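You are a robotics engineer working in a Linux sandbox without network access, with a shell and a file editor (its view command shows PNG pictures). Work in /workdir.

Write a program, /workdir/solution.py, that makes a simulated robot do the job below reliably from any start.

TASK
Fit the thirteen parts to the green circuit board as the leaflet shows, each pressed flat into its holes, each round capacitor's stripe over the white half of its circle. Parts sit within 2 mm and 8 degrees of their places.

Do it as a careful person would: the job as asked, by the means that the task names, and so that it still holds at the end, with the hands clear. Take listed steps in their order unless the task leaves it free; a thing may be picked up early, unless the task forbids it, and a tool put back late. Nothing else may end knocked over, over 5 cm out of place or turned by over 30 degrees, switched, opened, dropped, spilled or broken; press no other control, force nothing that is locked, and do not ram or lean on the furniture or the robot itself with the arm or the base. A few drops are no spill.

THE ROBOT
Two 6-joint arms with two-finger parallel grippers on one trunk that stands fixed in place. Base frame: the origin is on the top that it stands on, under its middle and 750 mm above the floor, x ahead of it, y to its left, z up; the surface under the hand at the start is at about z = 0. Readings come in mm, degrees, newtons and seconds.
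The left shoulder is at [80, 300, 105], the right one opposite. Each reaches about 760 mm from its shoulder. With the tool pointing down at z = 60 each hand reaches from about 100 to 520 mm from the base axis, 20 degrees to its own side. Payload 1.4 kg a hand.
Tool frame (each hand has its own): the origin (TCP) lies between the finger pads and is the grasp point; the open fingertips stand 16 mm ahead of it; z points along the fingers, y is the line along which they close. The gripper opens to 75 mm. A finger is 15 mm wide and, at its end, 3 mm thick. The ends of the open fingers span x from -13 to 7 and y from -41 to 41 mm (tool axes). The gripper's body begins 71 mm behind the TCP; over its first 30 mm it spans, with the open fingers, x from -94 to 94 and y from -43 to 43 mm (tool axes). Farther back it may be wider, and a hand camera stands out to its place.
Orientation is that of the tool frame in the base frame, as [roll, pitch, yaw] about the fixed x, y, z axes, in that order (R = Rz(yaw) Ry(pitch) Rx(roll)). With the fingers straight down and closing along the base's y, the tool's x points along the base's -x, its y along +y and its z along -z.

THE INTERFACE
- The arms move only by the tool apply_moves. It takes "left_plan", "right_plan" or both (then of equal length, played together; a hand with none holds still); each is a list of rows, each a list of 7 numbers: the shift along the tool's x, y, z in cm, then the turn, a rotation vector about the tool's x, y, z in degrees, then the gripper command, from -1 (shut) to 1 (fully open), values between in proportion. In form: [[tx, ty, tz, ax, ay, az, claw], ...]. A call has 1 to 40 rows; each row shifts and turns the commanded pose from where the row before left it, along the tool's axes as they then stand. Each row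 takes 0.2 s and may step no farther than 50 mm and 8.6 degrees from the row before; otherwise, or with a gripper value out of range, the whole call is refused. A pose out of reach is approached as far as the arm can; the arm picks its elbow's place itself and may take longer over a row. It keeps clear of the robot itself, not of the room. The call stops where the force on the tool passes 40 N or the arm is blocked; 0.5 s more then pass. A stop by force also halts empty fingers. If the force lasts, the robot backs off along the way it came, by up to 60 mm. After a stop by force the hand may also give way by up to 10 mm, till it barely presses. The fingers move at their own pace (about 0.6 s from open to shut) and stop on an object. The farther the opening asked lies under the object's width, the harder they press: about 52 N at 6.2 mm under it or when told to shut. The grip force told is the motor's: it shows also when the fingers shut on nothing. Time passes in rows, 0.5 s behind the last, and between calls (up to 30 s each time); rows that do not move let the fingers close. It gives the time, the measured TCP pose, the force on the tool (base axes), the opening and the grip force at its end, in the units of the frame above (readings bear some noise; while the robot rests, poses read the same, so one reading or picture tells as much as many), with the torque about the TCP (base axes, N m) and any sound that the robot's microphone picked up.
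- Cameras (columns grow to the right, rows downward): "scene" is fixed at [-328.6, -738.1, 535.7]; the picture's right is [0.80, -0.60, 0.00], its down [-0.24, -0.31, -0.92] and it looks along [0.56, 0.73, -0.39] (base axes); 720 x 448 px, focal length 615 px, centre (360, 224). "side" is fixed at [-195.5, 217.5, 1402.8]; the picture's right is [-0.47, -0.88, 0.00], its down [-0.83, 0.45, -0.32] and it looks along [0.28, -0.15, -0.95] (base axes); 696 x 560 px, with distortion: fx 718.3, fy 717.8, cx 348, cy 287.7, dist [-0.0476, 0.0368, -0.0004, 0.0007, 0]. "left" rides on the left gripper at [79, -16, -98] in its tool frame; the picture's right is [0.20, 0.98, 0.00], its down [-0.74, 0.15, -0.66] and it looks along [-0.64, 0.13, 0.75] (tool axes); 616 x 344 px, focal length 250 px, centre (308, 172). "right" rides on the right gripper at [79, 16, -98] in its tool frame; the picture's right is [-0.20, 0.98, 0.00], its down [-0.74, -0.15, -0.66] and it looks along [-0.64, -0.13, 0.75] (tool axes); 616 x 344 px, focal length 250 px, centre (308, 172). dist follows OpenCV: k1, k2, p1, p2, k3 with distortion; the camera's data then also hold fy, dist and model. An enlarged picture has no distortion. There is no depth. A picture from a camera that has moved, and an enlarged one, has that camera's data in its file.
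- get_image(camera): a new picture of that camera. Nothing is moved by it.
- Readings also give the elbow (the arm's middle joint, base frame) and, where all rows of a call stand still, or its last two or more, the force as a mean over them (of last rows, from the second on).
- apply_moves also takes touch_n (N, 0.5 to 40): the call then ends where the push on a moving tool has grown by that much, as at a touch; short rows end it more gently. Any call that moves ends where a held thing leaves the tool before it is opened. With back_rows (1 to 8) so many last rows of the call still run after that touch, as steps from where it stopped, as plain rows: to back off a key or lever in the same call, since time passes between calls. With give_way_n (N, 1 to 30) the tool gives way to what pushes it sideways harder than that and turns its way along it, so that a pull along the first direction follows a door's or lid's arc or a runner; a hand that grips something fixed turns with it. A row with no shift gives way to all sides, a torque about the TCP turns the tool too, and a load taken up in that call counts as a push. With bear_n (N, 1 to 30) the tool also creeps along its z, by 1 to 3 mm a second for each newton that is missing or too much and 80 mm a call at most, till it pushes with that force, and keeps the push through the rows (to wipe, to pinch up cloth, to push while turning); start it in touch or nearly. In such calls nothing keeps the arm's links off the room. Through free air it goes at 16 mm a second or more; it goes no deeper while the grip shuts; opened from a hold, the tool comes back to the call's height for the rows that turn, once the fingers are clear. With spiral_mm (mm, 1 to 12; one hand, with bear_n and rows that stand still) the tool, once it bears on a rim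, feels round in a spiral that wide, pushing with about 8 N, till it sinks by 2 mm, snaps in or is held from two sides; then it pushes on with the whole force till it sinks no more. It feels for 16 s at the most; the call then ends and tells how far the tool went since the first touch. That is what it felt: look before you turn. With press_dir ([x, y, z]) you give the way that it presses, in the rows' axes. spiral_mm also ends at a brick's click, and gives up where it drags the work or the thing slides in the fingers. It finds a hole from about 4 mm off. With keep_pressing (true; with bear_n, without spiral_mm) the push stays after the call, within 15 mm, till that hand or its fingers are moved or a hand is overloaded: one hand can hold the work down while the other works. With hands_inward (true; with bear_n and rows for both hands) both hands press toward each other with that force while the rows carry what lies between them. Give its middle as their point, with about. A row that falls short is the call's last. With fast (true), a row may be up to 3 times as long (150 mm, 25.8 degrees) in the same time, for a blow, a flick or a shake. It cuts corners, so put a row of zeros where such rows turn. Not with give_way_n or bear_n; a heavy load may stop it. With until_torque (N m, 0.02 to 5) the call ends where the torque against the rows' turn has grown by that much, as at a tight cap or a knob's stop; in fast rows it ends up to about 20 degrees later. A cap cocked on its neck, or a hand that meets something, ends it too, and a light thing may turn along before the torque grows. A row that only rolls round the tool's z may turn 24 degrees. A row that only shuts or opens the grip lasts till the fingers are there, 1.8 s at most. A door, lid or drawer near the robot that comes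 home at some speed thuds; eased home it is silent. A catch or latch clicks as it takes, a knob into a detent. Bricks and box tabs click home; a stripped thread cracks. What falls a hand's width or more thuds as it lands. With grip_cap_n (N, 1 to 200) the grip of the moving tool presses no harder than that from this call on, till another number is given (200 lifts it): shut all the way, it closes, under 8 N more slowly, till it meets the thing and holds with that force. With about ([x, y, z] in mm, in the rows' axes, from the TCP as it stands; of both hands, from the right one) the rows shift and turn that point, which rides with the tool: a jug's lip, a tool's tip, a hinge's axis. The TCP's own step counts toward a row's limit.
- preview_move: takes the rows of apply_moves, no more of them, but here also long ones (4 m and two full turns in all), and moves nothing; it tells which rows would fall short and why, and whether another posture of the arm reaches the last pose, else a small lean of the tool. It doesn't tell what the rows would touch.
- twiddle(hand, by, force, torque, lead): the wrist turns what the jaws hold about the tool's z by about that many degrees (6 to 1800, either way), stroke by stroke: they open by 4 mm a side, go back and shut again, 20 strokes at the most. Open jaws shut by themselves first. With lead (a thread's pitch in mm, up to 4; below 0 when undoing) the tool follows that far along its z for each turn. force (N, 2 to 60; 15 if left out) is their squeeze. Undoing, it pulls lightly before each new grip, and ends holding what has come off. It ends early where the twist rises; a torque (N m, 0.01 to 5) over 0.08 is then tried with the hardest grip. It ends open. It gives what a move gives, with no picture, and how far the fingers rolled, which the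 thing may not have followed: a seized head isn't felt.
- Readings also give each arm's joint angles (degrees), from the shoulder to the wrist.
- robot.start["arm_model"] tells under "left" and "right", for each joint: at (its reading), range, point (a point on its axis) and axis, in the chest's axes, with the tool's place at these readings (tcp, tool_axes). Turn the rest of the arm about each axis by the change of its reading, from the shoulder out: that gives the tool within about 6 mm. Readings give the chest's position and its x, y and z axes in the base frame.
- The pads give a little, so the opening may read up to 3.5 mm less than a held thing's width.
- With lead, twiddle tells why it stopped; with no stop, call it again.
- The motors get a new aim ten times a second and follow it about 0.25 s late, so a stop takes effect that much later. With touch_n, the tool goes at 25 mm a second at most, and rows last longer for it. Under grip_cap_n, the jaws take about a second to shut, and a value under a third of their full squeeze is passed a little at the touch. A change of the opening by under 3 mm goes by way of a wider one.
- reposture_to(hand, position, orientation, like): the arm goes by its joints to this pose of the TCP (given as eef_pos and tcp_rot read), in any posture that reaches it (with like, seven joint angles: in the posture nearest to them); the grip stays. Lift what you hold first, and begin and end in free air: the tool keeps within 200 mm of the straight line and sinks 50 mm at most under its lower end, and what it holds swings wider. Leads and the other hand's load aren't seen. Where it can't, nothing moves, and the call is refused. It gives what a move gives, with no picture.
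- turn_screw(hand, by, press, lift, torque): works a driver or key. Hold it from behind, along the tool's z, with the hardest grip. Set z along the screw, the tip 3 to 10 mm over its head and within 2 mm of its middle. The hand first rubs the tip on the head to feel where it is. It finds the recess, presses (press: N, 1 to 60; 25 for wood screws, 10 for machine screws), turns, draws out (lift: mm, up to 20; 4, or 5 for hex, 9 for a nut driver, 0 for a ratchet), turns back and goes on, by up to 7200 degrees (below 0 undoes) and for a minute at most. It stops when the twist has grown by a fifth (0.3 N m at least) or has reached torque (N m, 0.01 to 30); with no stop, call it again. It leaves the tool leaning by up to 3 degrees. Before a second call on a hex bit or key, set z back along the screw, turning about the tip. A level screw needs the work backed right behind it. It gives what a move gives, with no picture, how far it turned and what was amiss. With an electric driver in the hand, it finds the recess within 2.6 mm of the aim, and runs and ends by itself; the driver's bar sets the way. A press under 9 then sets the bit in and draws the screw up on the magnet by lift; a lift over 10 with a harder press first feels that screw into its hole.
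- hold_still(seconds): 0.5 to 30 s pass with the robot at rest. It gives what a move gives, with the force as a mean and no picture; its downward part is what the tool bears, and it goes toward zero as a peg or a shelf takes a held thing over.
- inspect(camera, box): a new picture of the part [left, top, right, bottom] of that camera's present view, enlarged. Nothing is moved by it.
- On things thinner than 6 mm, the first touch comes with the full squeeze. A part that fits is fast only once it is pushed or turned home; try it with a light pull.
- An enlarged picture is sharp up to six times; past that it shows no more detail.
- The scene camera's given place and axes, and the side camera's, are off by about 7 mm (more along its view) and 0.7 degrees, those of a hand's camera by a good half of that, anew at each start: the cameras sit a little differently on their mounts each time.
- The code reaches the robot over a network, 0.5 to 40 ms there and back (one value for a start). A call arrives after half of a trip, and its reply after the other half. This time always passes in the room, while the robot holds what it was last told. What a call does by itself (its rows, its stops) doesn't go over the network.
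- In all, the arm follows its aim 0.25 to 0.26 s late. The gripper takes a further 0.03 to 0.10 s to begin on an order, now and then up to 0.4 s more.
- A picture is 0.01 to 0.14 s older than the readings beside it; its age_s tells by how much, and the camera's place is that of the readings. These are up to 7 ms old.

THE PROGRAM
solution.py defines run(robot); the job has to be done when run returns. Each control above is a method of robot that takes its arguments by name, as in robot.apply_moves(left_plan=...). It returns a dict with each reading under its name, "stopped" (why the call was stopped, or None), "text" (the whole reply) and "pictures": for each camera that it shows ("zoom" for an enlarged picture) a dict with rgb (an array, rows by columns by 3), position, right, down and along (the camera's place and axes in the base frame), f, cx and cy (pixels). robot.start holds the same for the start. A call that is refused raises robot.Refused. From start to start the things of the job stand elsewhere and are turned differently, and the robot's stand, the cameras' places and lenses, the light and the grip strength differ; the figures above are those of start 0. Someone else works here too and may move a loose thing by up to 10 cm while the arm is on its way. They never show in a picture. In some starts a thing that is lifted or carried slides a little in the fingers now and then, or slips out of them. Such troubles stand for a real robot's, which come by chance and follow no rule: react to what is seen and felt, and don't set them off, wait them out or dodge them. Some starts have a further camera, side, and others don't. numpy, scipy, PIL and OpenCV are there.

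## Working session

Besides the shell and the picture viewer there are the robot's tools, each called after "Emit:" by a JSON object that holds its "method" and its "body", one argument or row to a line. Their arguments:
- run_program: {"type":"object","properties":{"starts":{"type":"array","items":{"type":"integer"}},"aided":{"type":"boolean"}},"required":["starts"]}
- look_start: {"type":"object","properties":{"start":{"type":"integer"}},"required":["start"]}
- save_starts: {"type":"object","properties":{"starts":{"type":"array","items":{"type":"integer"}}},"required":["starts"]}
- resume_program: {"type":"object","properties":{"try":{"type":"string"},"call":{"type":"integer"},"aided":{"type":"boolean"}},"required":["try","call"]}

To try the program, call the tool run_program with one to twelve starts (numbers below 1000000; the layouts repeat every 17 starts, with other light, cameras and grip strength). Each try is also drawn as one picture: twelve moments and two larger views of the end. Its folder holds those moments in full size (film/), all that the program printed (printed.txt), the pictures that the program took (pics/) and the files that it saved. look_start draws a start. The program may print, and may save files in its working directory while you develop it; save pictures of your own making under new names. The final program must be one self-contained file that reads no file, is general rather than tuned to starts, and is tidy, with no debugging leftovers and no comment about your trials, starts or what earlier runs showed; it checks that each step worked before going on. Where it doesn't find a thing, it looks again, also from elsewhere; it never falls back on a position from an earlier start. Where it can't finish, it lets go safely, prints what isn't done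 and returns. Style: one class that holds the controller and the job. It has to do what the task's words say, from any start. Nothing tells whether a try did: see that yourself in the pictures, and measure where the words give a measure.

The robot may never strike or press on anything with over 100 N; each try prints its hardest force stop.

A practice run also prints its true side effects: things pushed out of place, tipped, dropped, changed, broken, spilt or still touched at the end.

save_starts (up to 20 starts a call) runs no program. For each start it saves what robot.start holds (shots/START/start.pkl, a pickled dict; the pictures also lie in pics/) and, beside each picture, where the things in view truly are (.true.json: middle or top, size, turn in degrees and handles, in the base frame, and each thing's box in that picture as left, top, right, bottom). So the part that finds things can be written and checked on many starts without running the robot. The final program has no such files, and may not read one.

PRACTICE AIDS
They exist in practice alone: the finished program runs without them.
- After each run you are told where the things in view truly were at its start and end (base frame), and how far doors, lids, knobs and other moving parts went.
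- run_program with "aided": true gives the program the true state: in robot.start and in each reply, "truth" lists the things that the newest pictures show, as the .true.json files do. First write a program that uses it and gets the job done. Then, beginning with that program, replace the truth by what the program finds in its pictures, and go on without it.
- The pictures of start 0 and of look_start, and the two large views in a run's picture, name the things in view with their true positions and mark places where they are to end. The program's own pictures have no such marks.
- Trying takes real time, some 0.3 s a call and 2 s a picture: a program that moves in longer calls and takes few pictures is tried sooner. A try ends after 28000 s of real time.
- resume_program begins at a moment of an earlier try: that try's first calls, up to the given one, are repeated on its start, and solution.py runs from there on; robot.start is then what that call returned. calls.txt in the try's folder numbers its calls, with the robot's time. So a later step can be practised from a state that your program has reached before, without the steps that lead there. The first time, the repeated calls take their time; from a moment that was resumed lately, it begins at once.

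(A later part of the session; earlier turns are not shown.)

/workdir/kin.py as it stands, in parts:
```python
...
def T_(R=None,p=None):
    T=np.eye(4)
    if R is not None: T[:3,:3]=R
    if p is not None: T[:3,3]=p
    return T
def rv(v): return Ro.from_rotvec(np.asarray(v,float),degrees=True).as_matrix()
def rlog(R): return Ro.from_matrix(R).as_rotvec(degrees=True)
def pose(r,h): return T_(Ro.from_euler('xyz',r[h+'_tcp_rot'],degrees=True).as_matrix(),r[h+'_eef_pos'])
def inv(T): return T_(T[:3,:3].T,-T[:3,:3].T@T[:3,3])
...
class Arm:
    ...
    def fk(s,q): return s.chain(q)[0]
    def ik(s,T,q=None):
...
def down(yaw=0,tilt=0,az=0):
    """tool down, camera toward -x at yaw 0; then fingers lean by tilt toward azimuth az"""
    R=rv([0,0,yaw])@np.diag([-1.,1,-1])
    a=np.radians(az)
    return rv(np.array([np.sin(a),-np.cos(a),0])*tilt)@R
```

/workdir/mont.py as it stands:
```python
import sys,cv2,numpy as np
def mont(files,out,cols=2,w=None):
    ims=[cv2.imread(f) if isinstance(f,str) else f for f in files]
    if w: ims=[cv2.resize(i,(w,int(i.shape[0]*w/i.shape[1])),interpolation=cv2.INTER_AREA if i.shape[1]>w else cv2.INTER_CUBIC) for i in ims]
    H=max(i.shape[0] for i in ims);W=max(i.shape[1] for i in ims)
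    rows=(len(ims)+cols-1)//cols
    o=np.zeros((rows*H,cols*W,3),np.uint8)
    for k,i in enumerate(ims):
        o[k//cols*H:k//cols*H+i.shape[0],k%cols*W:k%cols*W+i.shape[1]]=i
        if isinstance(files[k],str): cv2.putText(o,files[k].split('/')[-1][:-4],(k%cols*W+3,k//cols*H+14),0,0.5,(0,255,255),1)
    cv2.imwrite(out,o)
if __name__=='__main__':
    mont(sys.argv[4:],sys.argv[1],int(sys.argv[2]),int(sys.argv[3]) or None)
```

```bash
cd /workdir; cut -c1-200 runs/004_start0/printed.txt | head -48; ls runs/004_start0 runs/004_start0/pics; python3 mont.py tmp/a.png 3 0 $(ls runs/004_start0/pics/*.png | grep -v 000_)
```

```text
/workdir/runs/004_start0 2
pic 0 scene [520, 100, 720, 330] 0.75
pic 1 scene [290, 50, 420, 200] 0.78
pic 2 left [150, 50, 470, 344] 0.33
left cmd [300. 200. 130.] err [ 0.4 -0.1 -1.6] [-0.4  1.7 -1.3] q [19.1, 7.8, 0.0, 95.8, 77.8, 89.1, 17.7] F [3.6, -1.4, 2.6] None [] 0.76
left cmd [300. 200. 130.] err [ 0.3 -0.7 -2.4] [-0.3  1.6 -0.5] q [19.1, 7.7, 0.0, 96.1, 77.6, 89.2, 18.6] F [3.3, -1.0, 1.2] None [] 0.31
left cmd [300. 200. 130.] err [ 0.3 -0.7 -2.5] [-0.3  1.6 -0.5] q [19.2, 7.7, 0.0, 96.1, 77.6, 89.2, 18.7] F [3.6, -1.0, 1.3] None [] 0.32
left cmd [300. 200. 130.] err [ 0.2 -0.7 -2.5] [-0.3  1.6 -0.5] q [19.2, 7.7, 0.0, 96.1, 77.6, 89.2, 18.7] F [3.2, 0.5, 0.8] None [] 0.37
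left cmd [290.  30.  90.] err [-5.   5.3  3.1] [-0.2  0.9 -1.2] q [44.3, 24.3, 0.0, 82.4, 73.9, 89.2, 43.1] F [-2.5, 2.7, -0.4] None [] 0.87
pic 3 left None 0.66
pic 4 scene [260, 100, 460, 330] 0.49
pic 5 side [230, 130, 400, 300] 0.64
left cmd [291.  30.  90.] err [-4.5  3.2  4.2] [-0.4  0.7 -0.6] q [44.3, 24.4, 0.0, 82.0, 73.9, 89.3, 43.7] F [-3.8, 1.9, -2.2] None [] 0.38
left cmd [292.  30.  90.] err [-5.1  3.1  3.8] [-0.4  0.7 -0.6] q [44.3, 24.5, 0.0, 81.9, 73.9, 89.3, 43.7] F [-3.7, 3.0, -1.8] None [] 0.34
left cmd [293.  30.  90.] err [-4.4  1.8  4.2] [-0.5  0.6 -0.5] q [44.3, 24.8, 0.0, 81.4, 73.9, 89.3, 43.7] F [-2.7, 3.6, -0.7] None [] 0.37
left cmd [294.  30.  90.] err [-4.9  2.1  3.9] [-0.5  0.6 -0.5] q [44.2, 24.9, 0.0, 81.3, 73.9, 89.3, 43.7] F [-2.2, 4.1, -0.5] None [] 0.33
left cmd [295.  30.  90.] err [-4.7  1.1  4. ] [-0.6  0.5 -0.4] q [44.1, 25.2, 0.0, 80.9, 73.9, 89.3, 43.7] F [-3.4, 4.0, -1.1] None [] 0.42
left cmd [296.  30.  90.] err [-4.9  0.6  3.8] [-0.6  0.5 -0.4] q [44.1, 25.3, 0.0, 80.7, 73.9, 89.3, 43.7] F [-3.3, 2.5, -1.0] None [] 0.45
left cmd [295.  30.  90.] err [-3.9  0.5  3.8] [-0.6  0.4 -0.4] q [44.1, 25.3, 0.0, 80.7, 73.9, 89.3, 43.7] F [-2.6, 2.4, -1.6] None [] 0.37
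left cmd [294.  30.  90.] err [-2.9  0.4  3.9] [-0.6  0.4 -0.4] q [44.1, 25.3, 0.0, 80.7, 73.9, 89.3, 43.7] F [-1.8, 2.1, -1.4] None [] 0.60
left cmd [293.  30.  90.] err [-2.5  0.3  4. ] [-0.6  0.4 -0.5] q [44.2, 25.3, 0.0, 80.7, 73.9, 89.3, 43.7] F [-1.0, 0.6, -0.8] None [] 0.39
left cmd [292.  30.  90.] err [-1.7  0.1  4. ] [-0.6  0.4 -0.5] q [44.3, 25.3, 0.0, 80.7, 73.9, 89.3, 43.7] F [-0.3, 1.7, -0.3] None [] 0.42
left cmd [291.  30.  90.] err [-0.9 -0.1  4. ] [-0.6  0.4 -0.6] q [44.3, 25.3, 0.0, 80.7, 73.8, 89.3, 43.7] F [-0.5, 0.6, 0.0] None [] 0.43
left cmd [290.  30.  90.] err [ 0.  -0.7  3.8] [-0.6  0.4 -0.6] q [44.4, 25.3, 0.0, 80.8, 73.8, 89.3, 43.8] F [1.3, -1.3, 1.2] None [] 0.48
left cmd [289.  30.  90.] err [ 0.9 -0.8  3.8] [-0.6  0.4 -0.5] q [44.4, 25.3, 0.0, 80.8, 73.8, 89.3, 43.9] F [1.1, -0.2, 0.7] None [] 0.47
left cmd [288.  30.  90.] err [ 1.5 -0.5  3.3] [-0.6  0.5 -0.5] q [44.4, 25.2, 0.0, 80.9, 73.8, 89.3, 44.0] F [2.2, -1.6, 1.8] None [] 0.40
left cmd [288.  31.  90.] err [ 1.1 -1.4  3.5] [-0.6  0.5 -0.5] q [44.4, 25.2, 0.0, 80.9, 73.8, 89.3, 44.0] F [1.0, -1.2, 2.1] None [] 0.64
left cmd [288.  32.  90.] err [ 0.4 -1.7  2.3] [-0.4  0.7 -0.4] q [44.4, 25.2, 0.0, 81.2, 73.8, 89.3, 44.0] F [2.1, -2.1, 1.9] None [] 0.37
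left cmd [288.  33.  90.] err [ 0.  -2.   1.2] [-0.2  0.8 -0.4] q [44.4, 25.2, 0.0, 81.5, 73.7, 89.3, 44.0] F [2.0, -1.3, 1.0] None [] 0.35
left cmd [288.  34.  90.] err [-1.2 -1.4 -1.1] [ 0.1  1.1 -0.4] q [44.3, 25.2, 0.0, 82.1, 73.6, 89.3, 44.0] F [2.4, -2.0, 1.6] None [] 0.34
left cmd [288.  35.  90.] err [-1.2 -1.9 -1.5] [ 0.1  1.1 -0.3] q [44.3, 25.2, 0.0, 82.2, 73.5, 89.3, 43.9] F [2.9, -1.9, 1.0] None [] 0.33
left cmd [288.  36.  90.] err [-1.3 -1.5 -2.6] [ 0.3  1.3 -0.2] q [44.2, 25.2, 0.0, 82.5, 73.5, 89.3, 43.9] F [3.3, -3.0, 0.6] None [] 0.34
left cmd [288.  35.  90.] err [-1.8 -0.9 -2.6] [ 0.3  1.3 -0.3] q [44.3, 25.2, 0.0, 82.5, 73.5, 89.3, 43.9] F [3.3, -2.3, 0.2] None [] 0.34
left cmd [288.  34.  90.] err [-2.1 -0.1 -2.5] [ 0.3  1.3 -0.3] q [44.3, 25.2, 0.0, 82.5, 73.5, 89.3, 44.0] F [1.5, -1.4, 1.1] None [] 0.61
left cmd [288.  33.  90.] err [-2.1  0.8 -2.5] [ 0.3  1.3 -0.4] q [44.3, 25.2, 0.0, 82.5, 73.4, 89.3, 44.0] F [1.1, -0.6, -0.2] None [] 0.35
left cmd [288.  32.  90.] err [-2.5  1.5 -2.5] [ 0.3  1.3 -0.4] q [44.4, 25.2, 0.0, 82.5, 73.5, 89.3, 44.0] F [0.4, 0.2, 0.5] None [] 0.42
left cmd [288.  31.  90.] err [-2.6  2.4 -2.5] [ 0.3  1.3 -0.4] q [44.4, 25.2, 0.0, 82.5, 73.5, 89.3, 44.0] F [-0.1, -0.2, -0.2] None [] 0.37
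left cmd [288.  30.  90.] err [-2.7  3.3 -2.5] [ 0.3  1.3 -0.4] q [44.4, 25.2, 0.0, 82.5, 73.5, 89.3, 44.0] F [0.0, 1.5, -0.8] None [] 0.32
left cmd [288.  29.  90.] err [-2.8  4.  -2.4] [ 0.3  1.3 -0.3] q [44.5, 25.2, 0.0, 82.4, 73.5, 89.3, 44.1] F [-1.1, 1.6, -2.0] None [] 0.32
left cmd [288.  28.  90.] err [-3.1  4.7 -2.6] [ 0.3  1.3 -0.3] q [44.5, 25.2, 0.0, 82.4, 73.5, 89.3, 44.2] F [-2.0, 2.5, -2.3] None [] 0.31
left cmd [288.  28.  91.] err [-2.4  3.9 -2.5] [ 0.1  1.2 -0.3] q [44.6, 25.2, 0.0, 82.2, 73.5, 89.3, 44.2] F [-1.0, 2.1, -2.2] None [] 0.58
left cmd [288.  28.  92.] err [-2.   3.2 -2.8] [ 0.   1.1 -0.3] q [44.6, 25.2, 0.0, 82.0, 73.6, 89.3, 44.2] F [-1.7, 2.0, -2.5] None [] 0.32
left cmd [288.  28.  93.] err [-1.9  3.1 -3.7] [ 0.   1.  -0.3] q [44.6, 25.2, 0.0, 82.0, 73.6, 89.3, 44.2] F [-2.0, 2.1, -1.0] None [] 0.43
left cmd [288.  28.  94.] err [-1.9  3.  -4.6] [ 0.   1.  -0.3] q [44.6, 25.2, 0.0, 81.9, 73.6, 89.3, 44.2] F [-3.2, 2.4, -1.8] None [] 0.32
left cmd [288.  28.  95.] err [-1.1  2.6 -4.5] [-0.2  0.8 -0.3] q [44.6, 25.2, 0.0, 81.6, 73.6, 89.3, 44.2] F [-1.0, 2.2, -1.8] None [] 0.32
left cmd [288.  28.  96.] err [-0.3  1.3 -4.1] [-0.4  0.6 -0.4] q [44.6, 25.2, 0.0, 81.3, 73.7, 89.3, 44.2] F [-0.9, 2.4, -1.7] None [] 0.32
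left cmd [288.  28.  95.] err [-0.4  1.4 -3. ] [-0.3  0.7 -0.4] q [44.6, 25.2, 0.0, 81.3, 73.8, 89.3, 44.2] F [-1.5, 2.3, -1.4] None [] 0.33
left cmd [288.  28.  94.] err [-0.4  1.3 -1.9] [-0.3  0.6 -0.4] q [44.6, 25.2, 0.0, 81.2, 73.7, 89.3, 44.2] F [-1.5, 2.7, -1.4] None [] 0.62
runs/004_start0:
calls.txt
film
film.png
log.pkl
pics
printed.txt
solution.py

runs/004_start0/pics:
000_left.json
000_left.png
000_right.json
000_right.png
000_scene.json
000_scene.png
000_side.json
000_side.png
001_zoom.json
001_zoom.png
002_zoom.json
002_zoom.png
003_zoom.json
003_zoom.png
010_left.json
010_left.png
011_zoom.json
011_zoom.png
012_zoom.json
012_zoom.png
062_left.json
062_left.png
063_zoom.json
063_zoom.png
064_zoom.json
064_zoom.png
068_right.json
068_right.png
069_zoom.json
069_zoom.png
070_zoom.json
070_zoom.png
071_left.json
071_left.png
```

View /workdir/tmp/a.png

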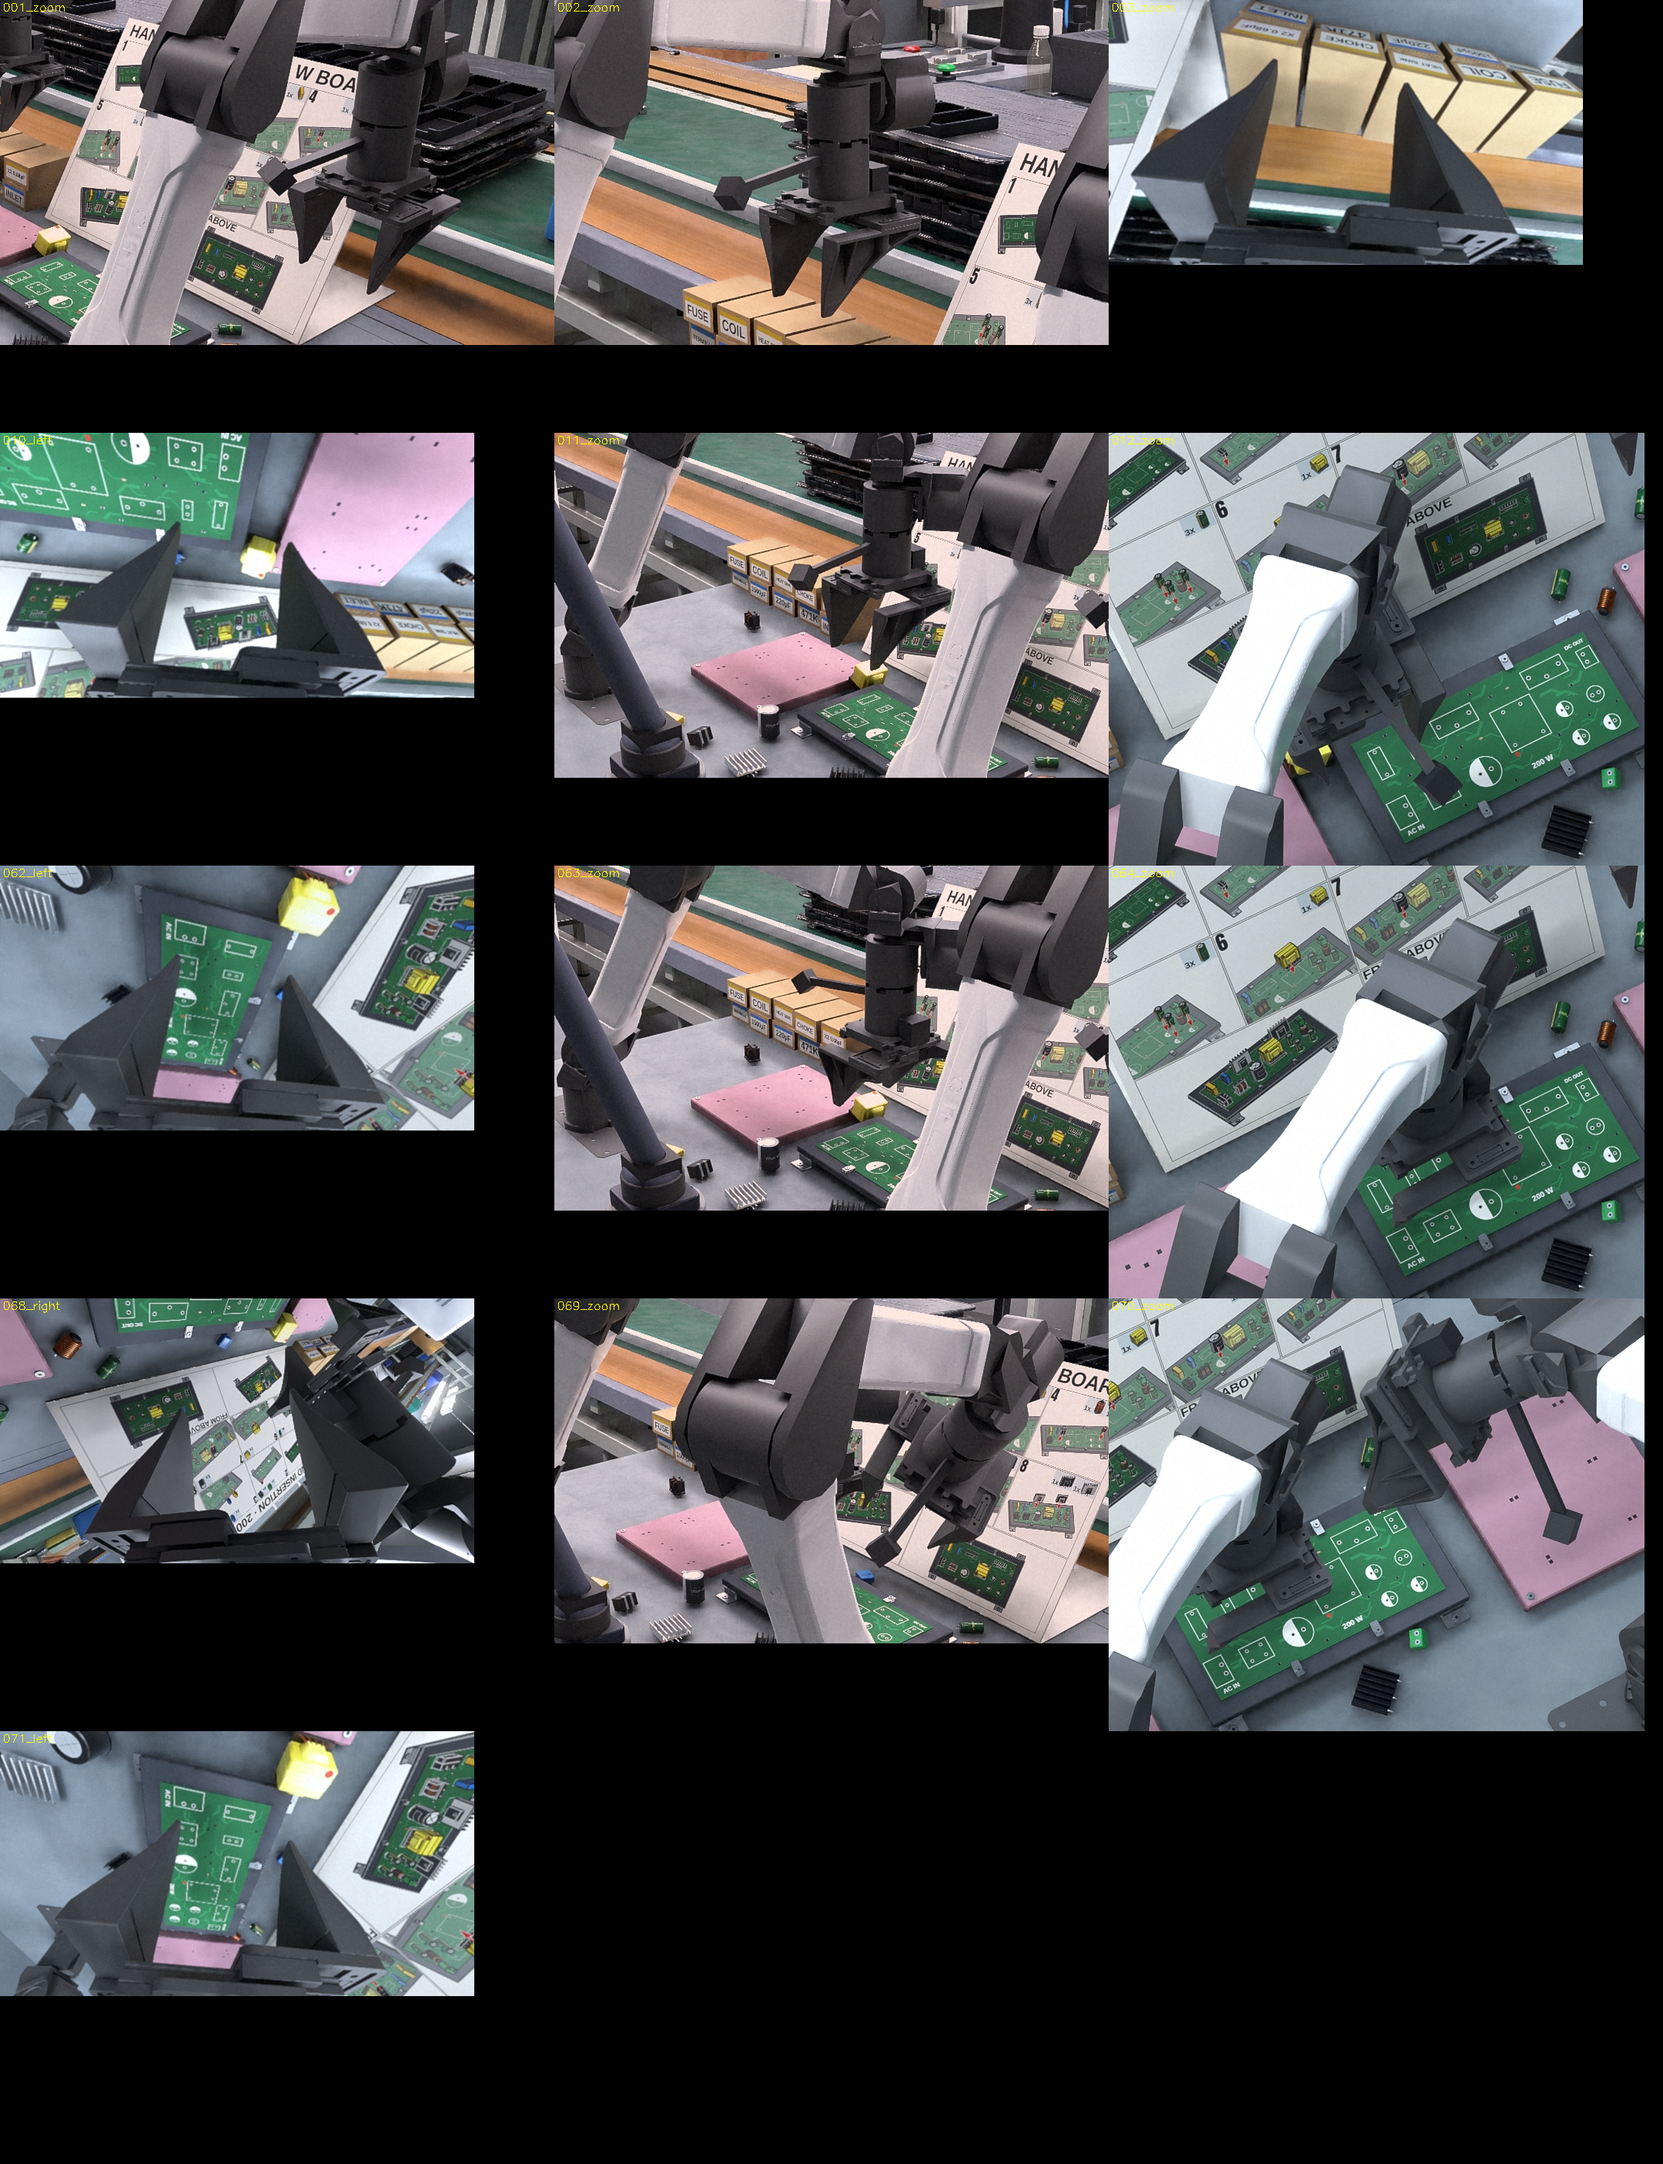

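```bash
cd /workdir; cat > vis0.py <<'EOF'
import numpy as np,cv2,json
def load(f):
    j=json.load(open(f+'.json')); j={k:(np.array(v) if isinstance(v,list) else v) for k,v in j.items()}
    j['rgb']=cv2.imread(f+'.png')[:,:,::-1].copy(); return j
def camT(p):
    R=np.array([p['right'],p['down'],p['along']]).T
    u,_,v=np.linalg.svd(R);T=np.eye(4);T[:3,:3]=u@v;T[:3,3]=p['position'];return T
def proj(p,X,T=None):
    T=camT(p) if T is None else T
    c=(np.asarray(X,float)-T[:3,3])@T[:3,:3]
    return c[...,:2]/c[...,2:]*p['f']+[p['cx'],p['cy']]
def hit(p,uv,z,T=None):
    T=camT(p) if T is None else T
    uv=np.asarray(uv,float)
    d=np.concatenate([(uv-[p['cx'],p['cy']])/p['f'],np.ones(uv.shape[:-1]+(1,))],-1)@T[:3,:3].T
    return T[:3,3]+d*((z-T[2,3])/d[...,2:])
EOF
python3 - <<'EOF'
from vis0 import *
np.set_printoptions(precision=1,suppress=True,linewidth=200)
p=load('runs/003_start0/pics/006_zoom')
for z in (14,20,25):
    c=hit(p,[[41,293],[507,66],[621,257],[150,491]],z); print(c, np.linalg.norm(c-np.roll(c,1,0),axis=1))
f=hit(p,[[-10,268],[518,23],[670,270],[134,546]],20);print(f,np.linalg.norm(f-np.roll(f,1,0),axis=1))
p=load('runs/003_start0/pics/007_zoom')
c=hit(p,[[93,744-562],[400,598-562],[573,922-562],[258,1082-562]],14); print(c, np.linalg.norm(c-np.roll(c,1,0),axis=1))
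EOF
```

```text
[[ 332.3   36.3   14. ]
 [ 331.1 -180.8   14. ]
 [ 234.4 -179.7   14. ]
 [ 236.    36.6   14. ]] [ 96.3 217.1  96.7 216.4]
[[ 330.    37.1   20. ]
 [ 328.8 -179.1   20. ]
 [ 232.6 -178.    20. ]
 [ 234.1   37.4   20. ]] [ 95.9 216.2  96.2 215.5]
[[ 328.1   37.8   25. ]
 [ 326.9 -177.6   25. ]
 [ 231.  -176.6   25. ]
 [ 232.6   38.1   25. ]] [ 95.5 215.4  95.9 214.7]
[[ 349.5   50.4   20. ]
 [ 343.7 -192.8   20. ]
 [ 218.2 -192.7   20. ]
 [ 216.7   53.7   20. ]] [132.8 243.2 125.5 246.4]
[[374.8 254.4  14. ]
 [372.9  92.8  14. ]
 [188.8  93.6  14. ]
 [189.3 255.7  14. ]] [185.5 161.7 184.1 162.1]
```

```bash
cd /workdir; cat > rig.py <<'EOF'
import numpy as np, time, pickle
from kin import *
np.set_printoptions(precision=1,suppress=True,linewidth=200)
H=('left','right')
def mount(h):
    s=1 if h=='left' else -1
    al=np.array([-79,16*s,98-5.]);al/=np.linalg.norm(al)
    r=np.array([16*s,79,0.]);r/=np.linalg.norm(r)
    return T_(np.array([r,np.cross(al,r),al]).T,[79,-16*s,-98])
class Rig:
    def __init__(s,robot):
        s.r=robot;s.last=robot.start;s.log=[];s.hist=[]
        s.arm={h:Arm(robot.start,h) for h in H} if 'arm_model' in robot.start else {h:Arm(pickle.load(open('/workdir/shots/0/start.pkl','rb')),h) for h in H}
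        s.cmd={h:pose(robot.start,h) for h in H};s.g={h:robot.start[h+'_gripper_width']/37.5-1 for h in H}
        s.qc={h:s.q(h) for h in H};s.truth=robot.start.get('truth')
        s.start={k:v for k,v in robot.start.items()}
    def q(s,h): return np.array(s.last[h+'_joint angles'])[J]
    def rows(s,h,Ts):
        out=[];A=s.cmd[h]
        for T in Ts:
            D=inv(A)@T;out.append([float(x) for x in (*D[:3,3]/10,*rlog(D[:3,:3]),np.clip(s.g[h],-1,1))]);A=T
        s.cmd[h]=A;return out
    def play(s,h,Ts,quiet=False,**k):
        for i in range(0,len(Ts),40):
            s.last=s.r.apply_moves(**{h+'_plan':s.rows(h,Ts[i:i+40])},**k)
        s.hist.append(dict(h=h,cmd=s.cmd[h].copy(),qc=s.qc[h].copy(),read={k:v for k,v in s.last.items() if k not in('pictures','text')}))
        M=pose(s.last,h);T=s.cmd[h]
        if not quiet or s.last['stopped']: print(h,'cmd',T[:3,3],'err',M[:3,3]-T[:3,3],'dq',s.q(h)-s.qc[h],'F',s.last[h+'_wrist_force'],s.last[h+'_gripper_width'],s.last['stopped'],[s.last[k] for k in s.last if 'reach' in k])
    def goq(s,h,q,still=1,step=30,ang=7,**k):
        a=s.qc[h];A=s.arm[h];n=1
        while True:
            Ts=[A.fk(a+(q-a)*i/n) for i in range(1,n+1)]
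            P=[s.cmd[h]]+Ts
            m=max(max(np.linalg.norm(x[:3,3]-y[:3,3])/step,np.linalg.norm(rlog(x[:3,:3].T@y[:3,:3]))/ang) for x,y in zip(P,P[1:]))
            if m<=1 or n>200:break
            n=max(n+1,int(n*m))
        s.qc[h]=np.array(q,float);s.play(h,Ts+[Ts[-1]]*still,**k)
    def go(s,h,T,g=None,still=1,step=25,ang=7,**k):
        if g is not None:s.g[h]=g
        A=s.cmd[h];d=T[:3,3]-A[:3,3];w=rlog(A[:3,:3].T@T[:3,:3])
        n=max(1,int(np.ceil(max(np.linalg.norm(d)/step,np.linalg.norm(w)/ang))))
        Ts=[T_(A[:3,:3]@rv(w*i/n),A[:3,3]+d*i/n) for i in range(1,n+1)]
        q=s.arm[h].ik(T,s.qc[h])
        if q is not None:s.qc[h]=q
        s.play(h,Ts+[T]*still,**k)
    def pic(s,cam,box=None,tag=None):
        r=s.r.get_image(camera=cam) if box is None else s.r.inspect(camera=cam,box=[float(b) for b in box])
        p=list(r['pictures'].values())[0]
        s.log.append(dict(cam=cam,box=box,pic=p,tag=tag,n=len(s.hist),truth=r.get('truth'),read={k:v for k,v in s.last.items() if k not in('pictures','truth','text')},cmd={h:v.copy() for h,v in s.cmd.items()}))
        return p
    def save(s): pickle.dump(dict(log=s.log,hist=s.hist,start=s.start),open('log.pkl','wb'))
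GP=np.array([[x,y,z] for x,z in[(0,16),(-94,-55),(15,-55),(-94,-100),(-80,-180),(-10,-180),(-100,-230)] for y in(-55,55)]+[[x,y,z] for x in(65,100) for y in(-35,35) for z in(-115,-82)],float)
def safe(A,q,zmin=55):
    T=A.fk(q);P=GP@T[:3,:3].T+T[:3,3]
    if P[:,2].min()<zmin: return False
    if (P[:,0]>385+0.3*P[:,2]).any(): return False
    if (np.hypot(P[:,0],P[:,1])<130).any(): return False
    if (np.hypot(P[:,0]-60,np.abs(P[:,1])-300)<130).any(): return False
    return True
def safe_path(A,a,b,zmin=55): return all(safe(A,a+(b-a)*t,zmin) for t in np.linspace(0.1,1,10))
def look(A,h,target,dist,elev,az,roll,q=None):
    """tool pose whose camera looks at target"""
    e,a=np.radians([elev,az]);al=-np.array([np.cos(e)*np.cos(a),np.cos(e)*np.sin(a),np.sin(e)])
    r=np.array([np.sin(a),-np.cos(a),0]);R=np.array([r,np.cross(al,r),al]).T@rv([0,0,roll])
    return T_(R,np.array(target)-al*dist)@inv(mount(h))
EOF
python3 - <<'EOF'
from rig import *
from vis0 import *
s=pickle.load(open('shots/0/start.pkl','rb'))
np.set_printoptions(precision=4)
for h in H:
    print(inv(pose(s,h))@camT(s['pictures'][h])); print(mount(h))
EOF
```

```text
[[  0.2032  -0.7386  -0.6428  78.9387]
 [  0.9791   0.1536   0.133  -15.4787]
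 [  0.0005  -0.6564   0.7544 -97.4814]
 [  0.       0.       0.       1.    ]]
[[  0.1985  -0.7406  -0.6419  79.    ]
 [  0.9801   0.15     0.13   -16.    ]
 [  0.      -0.6549   0.7557 -98.    ]
 [  0.       0.       0.       1.    ]]
[[ -0.2031  -0.7381  -0.6434  79.572 ]
 [  0.9792  -0.1534  -0.1331  16.4545]
 [ -0.0005  -0.657    0.7539 -98.3151]
 [  0.       0.       0.       1.    ]]
[[ -0.1985  -0.7406  -0.6419  79.    ]
 [  0.9801  -0.15    -0.13    16.    ]
 [  0.      -0.6549   0.7557 -98.    ]
 [  0.       0.       0.       1.    ]]
```

```bash
cd /workdir; cat > solution.py <<'EOF'
import sys; sys.path.insert(0,'/workdir')
from rig import *
from vis0 import camT,proj
def run(robot):
    c=Rig(robot);rng=np.random.default_rng(1)
    tr={t['name']:t for t in robot.start['truth']}
    yb={102:-70,130:30,175:130}[int(tr['black mains inlet']['centre'][0])]
    for h in H:
        A=c.arm[h];sg=1 if h=='left' else -1
        home=A.ik(T_(down(),[300,300*sg,140]));c.goq(h,home)
        n=0
        for it in range(20000):
            tgt=np.array([282+rng.uniform(-20,20),yb+rng.uniform(-70,70),20])
            T=look(A,h,tgt,rng.uniform(150,260),rng.uniform(35,90),rng.uniform(0,360),rng.uniform(0,360))
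            if T[2,2]>-0.45: continue
            q=A.ik(T,c.qc[h])
            if q is None or (np.abs(q-A.lim.T)<4).any() or not safe_path(A,c.qc[h],q): continue
            if sg*T[1,3]<-170: continue
            c.goq(h,q,still=3)
            p=c.pic(h);c.pic(h,[308-140,172-120,308+140,172+36])
            n+=1
            if n==30 and safe_path(A,q,home) or n>30 and safe_path(A,q,home):break
        c.goq(h,home)
    c.save()
EOF
```

```text
(no output)
```

Emit:
{"method": "run_program", "body": {
  "starts": [0,1],
  "aided": true
}}

```text
start 0: the program ran to its end; ended at 185 s after 184 calls; force stops 0; side effects: none; picture: runs/005_start0/film.png
truly, at the start (base frame, mm): black mains inlet middle [102.0, 91.0, 8.0], turned -80.0 degrees; yellow film capacitor middle [99.0, 155.0, 5.0], turned -158.0 degrees; blue varistor middle [369.0, -25.0, 4.0], turned -114.0 degrees; mains choke middle [331.0, 337.0, 14.0], turned -103.0 degrees; large black capacitor middle [173.0, 55.0, 18.0], turned -27.0 degrees; silver heat sink middle [112.0, 9.0, 7.0], turned 173.0 degrees; yellow transformer middle [338.0, 73.0, 21.0], turned 179.0 degrees; black heat sink middle [177.0, -85.0, 7.0], turned 135.0 degrees; green terminal block middle [201.0, -139.0, 8.0], turned 62.0 degrees; copper rod coil middle [345.0, -215.0, 7.0], turned -133.0 degrees; small green capacitor middle [374.0, -186.0, 6.0], turned -131.0 degrees; small green capacitor middle [412.0, -289.0, 6.0], turned 53.0 degrees; small green capacitor middle [421.0, -360.0, 6.0], turned 65.0 degrees; small spares box middle [445.0, 299.0, 51.0], turned -91.0 degrees; small spares box middle [448.0, 235.0, 51.0], turned -90.0 degrees; small spares box middle [451.0, 363.0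, 51.0], turned -92.0 degrees
truly, at the end (base frame, mm): black mains inlet middle [102.0, 91.0, 8.0], turned -80.0 degrees; yellow film capacitor middle [99.0, 155.0, 5.0], turned -158.0 degrees; blue varistor middle [369.0, -25.0, 4.0], turned -114.0 degrees; mains choke middle [331.0, 337.0, 14.0], turned -103.0 degrees; large black capacitor middle [173.0, 55.0, 18.0], turned -27.0 degrees; silver heat sink middle [112.0, 9.0, 7.0], turned 173.0 degrees; yellow transformer middle [338.0, 73.0, 21.0], turned 179.0 degrees; black heat sink middle [177.0, -85.0, 7.0], turned 135.0 degrees; green terminal block middle [201.0, -139.0, 8.0], turned 62.0 degrees; copper rod coil middle [345.0, -215.0, 7.0], turned -133.0 degrees; small green capacitor middle [374.0, -186.0, 6.0], turned -131.0 degrees; small green capacitor middle [412.0, -289.0, 6.0], turned 53.0 degrees; small green capacitor middle [421.0, -360.0, 6.0], turned 65.0 degrees; small spares box middle [445.0, 299.0, 51.0], turned -91.0 degrees; small spares box middle [448.0, 235.0, 51.0], turned -90.0 degrees; small spares box middle [451.0, 363.0, 51.0], turned -92.0 degrees
right cmd [ 315.4 -124.5  108.4] err [-2.3  1.5 -4.6] dq [ 0.1  1.3 -0.8  0.7 -1.   1.3] F [1.7, 3.0, 0.1] 75.0 None []
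right cmd [ 304.5 -141.4  132.1] err [0.2 2.1 4. ] dq [ 0.6  0.5 -1.   0.8  0.8  1.2] F [0.4, 2.4, 1.3] 75.0 None []
right cmd [ 245.5 -165.8  100.3] err [-2.7 -2.5 -2.9] dq [ 0.4 -0.7  1.2 -0.7  1.  -0.7] F [-2.4, -1.1, -1.6] 75.0 None []
right cmd [261.2 -45.4 115.7] err [-0.3 -4.6 -0.7] dq [-0.2 -1.2  1.  -0.6  1.1 -0.8] F [-3.2, -2.9, -1.2] 75.0 None []
right cmd [249.7   6.4 109.5] err [-5.8 -3.3  4.6] dq [ 0.  -1.5  1.4  0.  -0.8 -0.8] F [-2.1, -3.1, -0.9] 75.0 None []
right cmd [272.3 -50.1 132. ] err [ 0.9  0.2 -4. ] dq [ 0.4  1.1 -1.2  1.1  1.4 -0.9] F [3.2, 1.1, 1.3] 75.0 None []
right cmd [263.8 -55.3  81.2] err [1.8 0.4 2.3] dq [-0.6  0.9 -1.1  1.  -1.2 -1. ] F [2.6, -0.6, -0.3] 75.0 None []
right cmd [303.3 -42.7  88.9] err [-8.4 -4.  -4.6] dq [ 0.3 -0.9  1.1  1.1  1.  -1.2] F [-2.9, -0.8, -1.1] 75.0 None []
right cmd [307.3 -70.8 119.4] err [-4.9  3.7  2.8] dq [ 0.6 -1.3  1.3 -0.7 -0.9  0.9] F [-3.7, -0.1, -0.8] 75.0 None []
right cmd [238.8 -75.5 136.8] err [0.8 2.7 1.4] dq [-0.1  1.  -1.   0.9 -0.8  1. ] F [3.3, 1.1, 1.7] 75.0 None []
right cmd [ 302.2 -114.6  123. ] err [-2.   0.4  3.5] dq [ 0.5 -0.8 -0.8  0.7  1.3 -0.9] F [-0.3, 0.0, 0.8] 75.0 None []
right cmd [ 244.3 -110.7  134.8] err [-1.3  0.6 -6.3] dq [-0.3  1.1  1.1 -0.4 -1.   0.6] F [-0.9, -0.7, -2.3] 75.0 None []
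right cmd [318.6 -88.3 140.6] err [-2.4 -0.2  6.5] dq [ 0.3 -1.  -1.   1.3  1.1 -1.4] F [0.0, 0.2, 1.5] 75.0 None []
right cmd [ 235.3 -114.4  121.9] err [-1.7  1.7 -6. ] dq [-0.2  1.1  0.9 -0.5 -1.   1.2] F [0.2, -0.6, -3.2] 75.0 None []
right cmd [240.3 -66.5  90.7] err [-4.3 -0.4  0.8] dq [ 0.  -1.   0.7 -0.3 -0.8  1.2] F [-1.7, -2.0, 0.0] 75.0 None []
right cmd [ 277.  -180.8   95.8] err [ 5.   1.1 -3.1] dq [ 0.4  1.  -0.9 -0.6  1.   1.2] F [2.9, 1.1, 0.1] 75.0 None []
right cmd [288.3 -55.1 150. ] err [ 3.1 -2.3 -4. ] dq [-0.3  0.8 -0.9  0.9  1.4 -0.7] F [3.8, 0.0, 1.3] 75.0 None []
right cmd [250.4  16.4  77. ] err [-4.6 -1.5  2.1] dq [ 0.1 -1.2  1.2 -0.4 -0.5 -0.7] F [-2.2, -3.6, -1.6] 75.0 None []
right cmd [260.6 -63.6  88.8] err [-1.2  0.7 -0.3] dq [ 0.7  0.2 -0.8  1.   1.1 -0.7] F [1.5, 0.8, 0.7] 75.0 None []
right cmd [294.9 -70.7 150.7] err [-3.3 -0.8 -2.3] dq [ 0.4 -1.2  1.2 -0.7  1.3  1.2] F [-4.0, 0.3, -1.7] 75.0 None []
right cmd [ 300. -300.  140.] err [ 1.5  5.4 -3.2] dq [ 0.4  0.9 -0.1 -0.1 -1.   1.3] F [0.4, 0.9, -1.1] 75.0 None []

start 1: the program ran to its end; ended at 191 s after 184 calls; force stops 0; side effects: none; picture: runs/005_start1/film.png
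truly, at the start (base frame, mm): black mains inlet middle [130.0, 220.0, 8.0], turned 17.0 degrees; yellow film capacitor middle [289.0, 259.0, 19.0], turned -145.0 degrees; blue varistor middle [118.0, 167.0, 4.0], turned -98.0 degrees; mains choke middle [231.0, 442.0, 14.0], turned 34.0 degrees; large black capacitor middle [334.0, 457.0, 18.0], turned 60.0 degrees; silver heat sink middle [373.0, 77.0, 7.0], turned -52.0 degrees; yellow transformer middle [149.0, 113.0, 17.0], turned -10.0 degrees; black heat sink middle [403.0, -250.0, 7.0], turned -84.0 degrees; green terminal block middle [360.0, -43.0, 6.0], turned 132.0 degrees; copper rod coil middle [145.0, -212.0, 7.0], turned 174.0 degrees; small green capacitor middle [106.0, -6.0, 6.0], turned 156.0 degrees; small green capacitor middle [318.0, -106.0, 6.0], turned 75.0 degrees; small green capacitor middle [157.0, -9.0, 6.0], turned -99.0 degrees; small spares box middle [448.0, 335.0, 51.0], turned -90.0 degrees; small spares box middle [445.0, 335.0, 17.0], turned -92.0 degrees; small spares box middle [445.0, 399.0, 51.0], turned -91.0 degrees
truly, at the end (base frame, mm): black mains inlet middle [130.0, 220.0, 8.0], turned 17.0 degrees; yellow film capacitor middle [289.0, 259.0, 19.0], turned -145.0 degrees; blue varistor middle [118.0, 167.0, 4.0], turned -98.0 degrees; mains choke middle [231.0, 442.0, 14.0], turned 34.0 degrees; large black capacitor middle [334.0, 457.0, 18.0], turned 60.0 degrees; silver heat sink middle [373.0, 77.0, 7.0], turned -52.0 degrees; yellow transformer middle [149.0, 113.0, 17.0], turned -10.0 degrees; black heat sink middle [403.0, -250.0, 7.0], turned -84.0 degrees; green terminal block middle [360.0, -43.0, 6.0], turned 132.0 degrees; copper rod coil middle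 [145.0, -212.0, 7.0], turned 174.0 degrees; small green capacitor middle [106.0, -6.0, 6.0], turned 156.0 degrees; small green capacitor middle [318.0, -106.0, 6.0], turned 75.0 degrees; small green capacitor middle [157.0, -9.0, 6.0], turned -99.0 degrees; small spares box middle [448.0, 335.0, 51.0], turned -90.0 degrees; small spares box middle [445.0, 335.0, 17.0], turned -92.0 degrees; small spares box middle [445.0, 399.0, 51.0], turned -91.0 degrees
4] 75.0 None []
right cmd [212.7  -2.5 119.1] err [-1.4 -0.7  1.8] dq [-0.3 -1.3  1.4 -0.9 -0.9  0.5] F [-1.9, -3.6, -1.3] 75.0 None []
right cmd [226.7 -75.8 109.5] err [ 0.  -0.7 -4.8] dq [ 0.5  1.4 -0.7  0.5  1.2 -0.4] F [3.5, 0.6, 0.6] 75.0 None []
right cmd [294.9  28.4 112. ] err [-4.5 -6.4  2.6] dq [-0.2 -1.2  1.2  0.8  0.3 -0.8] F [-2.9, -3.4, -0.6] 75.0 None []
right cmd [266.5  11.7 119.3] err [-1.3 -1.4  1.3] dq [-0.3 -0.9  0.5 -0.5 -1.   1. ] F [-1.1, -5.4, -2.0] 75.0 None []
right cmd [266.2 -50.7  91.8] err [ 1.5 -0.  -3.8] dq [ 0.2  1.9 -1.3  1.2  0.6 -0.8] F [1.9, 3.6, 0.6] 75.0 None []
right cmd [240.1 -21.   99.5] err [-1.2  0.9 -4.9] dq [-0.   1.3 -0.7  0.6 -1.  -0.8] F [1.1, 4.6, 1.5] 75.0 None []
right cmd [254.   -4.5 102.5] err [-4.6 -3.9  2. ] dq [ 0.5 -1.1  0.8  0.4  1.1 -0.5] F [-3.7, -2.4, -0.4] 75.0 None []
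right cmd [273.5   2.3  99.9] err [-0.9  1.4 -7.7] dq [ 0.7  2.1 -1.4  1.   0.9 -0.7] F [3.8, 2.8, 0.5] 75.0 None []
right cmd [245.5 -65.8 100.3] err [ 2.3  1.7 -6.5] dq [-0.4  1.4  0.  -0.7 -0.7  0.6] F [2.0, 0.3, -1.3] 75.0 None []
right cmd [272.3  49.9 132. ] err [ 1.7 -1.4 -7.8] dq [-0.   1.2 -0.7  1.2  1.1 -1.1] F [3.0, 1.5, -0.4] 75.0 None []
right cmd [307.3  29.2 119.4] err [-5.6  0.9  4.1] dq [ 0.3 -1.2  1.4 -0.8 -1.  -1. ] F [-3.3, -2.0, -1.4] 75.0 None []
right cmd [238.8  24.5 136.8] err [-3.1 -3.1 -9. ] dq [-0.3  1.2  0.8  0.8 -0.7  1. ] F [1.4, 1.0, -0.9] 75.0 None []
right cmd [302.2 -14.6 123. ] err [-0.4  0.  -7.5] dq [ 0.3  1.3 -0.7  1.   1.2 -1.2] F [4.1, 0.6, -0.1] 75.0 None []
right cmd [244.3 -10.7 134.8] err [-1.4 -0.6  2.8] dq [-0.3 -1.   1.2 -0.7 -0.9  0.9] F [-3.5, -2.4, -1.5] 75.0 None []
right cmd [318.6  11.7 140.6] err [ 0.4  0.8 -2.8] dq [ 0.4  0.9 -1.4  1.5  1.1 -1.3] F [2.8, 1.4, 0.3] 75.0 None []
right cmd [235.3 -14.4 121.9] err [-1.1 -1.5  2.5] dq [-0.5 -1.3  1.5 -1.  -0.8  1. ] F [-3.0, -2.6, -1.1] 75.0 None []
right cmd [300.   63.5  87.6] err [ 1.5  0.5 13.9] dq [-0.3 -1.2 -0.8  0.6 -0.8 -0.5] F [0.4, -0.3, 0.9] 75.0 None []
right cmd [288.3  44.9 150. ] err [-0.  -0.5 -2.9] dq [ 0.2  0.7 -1.1  1.6  1.  -0.9] F [2.2, 1.1, 0.2] 75.0 None []
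right cmd [250.4 116.4  77. ] err [0.4 1.4 6.5] dq [-0.2 -1.1  0.7 -0.8 -0.7  0.5] F [-2.6, -5.0, -2.0] 75.0 None []
right cmd [201.6  94.9  90.3] err [ 3.4  7.1 -7. ] dq [-0.4  1.8 -1.  -0.8 -0.7  0.6] F [1.9, 4.2, 1.2] 75.0 None []
right cmd [ 300. -300.  140.] err [ 7.1  1.2 -0.6] dq [ 0.5  0.9 -0.9 -0.6  0.6  1.1] F [2.6, -0.1, 1.0] 75.0 None []
```

```bash
cd /workdir; ls -la --time-style=full-iso runs/005*/ runs/006*/ | head -30
```

```text
runs/005_start0/:
total 80436
drwxr-xr-x 4 agent agent     4096 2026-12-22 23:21:27.761562109 +0000 .
drwxr-xr-x 7 agent agent     4096 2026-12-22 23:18:45.885555281 +0000 ..
-rw-r--r-- 1 agent agent     3839 1970-01-01 00:00:00.000000000 +0000 calls.txt
drwxr-xr-x 2 agent agent     4096 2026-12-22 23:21:27.741562108 +0000 film
-rw-r--r-- 1 agent agent  1971094 1970-01-01 00:00:00.000000000 +0000 film.png
-rw-r--r-- 1 agent agent 80350452 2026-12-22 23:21:19.897561777 +0000 log.pkl
drwxr-xr-x 2 agent agent    12288 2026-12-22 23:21:18.249279566 +0000 pics
-rw-r--r-- 1 agent agent     7587 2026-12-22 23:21:19.736128119 +0000 printed.txt
-rw-r--r-- 1 agent agent     1060 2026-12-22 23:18:45.892006332 +0000 solution.py

runs/005_start1/:
total 80200
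drwxr-xr-x 4 agent agent     4096 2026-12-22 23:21:32.417562305 +0000 .
drwxr-xr-x 7 agent agent     4096 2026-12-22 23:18:45.885555281 +0000 ..
-rw-r--r-- 1 agent agent     3848 1970-01-01 00:00:00.000000000 +0000 calls.txt
drwxr-xr-x 2 agent agent     4096 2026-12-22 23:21:32.357562303 +0000 film
-rw-r--r-- 1 agent agent  1730235 1970-01-01 00:00:00.000000000 +0000 film.png
-rw-r--r-- 1 agent agent 80350616 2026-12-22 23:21:23.841561944 +0000 log.pkl
drwxr-xr-x 2 agent agent    12288 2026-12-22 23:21:21.698420003 +0000 pics
-rw-r--r-- 1 agent agent     7541 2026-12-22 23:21:23.796727024 +0000 printed.txt
-rw-r--r-- 1 agent agent     1060 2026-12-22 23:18:45.707166849 +0000 solution.pyls: cannot access 'runs/006*/': No such file or directory
```

```bash
cd /workdir; df -h . | tail -1; python3 - <<'EOF'
import pickle,cv2,numpy as np
from mont import mont
from vis0 import *
L=pickle.load(open('runs/005_start0/log.pkl','rb'))['log']
mont([l['pic']['rgb'][:,:,::-1].copy() for l in L[:8]],'tmp/a.png',2)
# rectified side picture
p=load('runs/003_start0/pics/006_zoom')
c=np.float32([[41,293],[507,66],[621,257],[150,491]])
S=6
d=np.float32([[-108,48],[108,48],[108,-48],[-108,-48]])*[S,-S]+[125*S,70*S]
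Hm=cv2.getPerspectiveTransform(c,np.float32(d))
o=cv2.warpPerspective(p['rgb'][:,:,::-1],Hm,(250*S,140*S),flags=cv2.INTER_CUBIC)
cv2.imwrite('tmp/b.png',o)
EOF
```

```text
/dev/vda        252G  1.7G   80G   3% /
```

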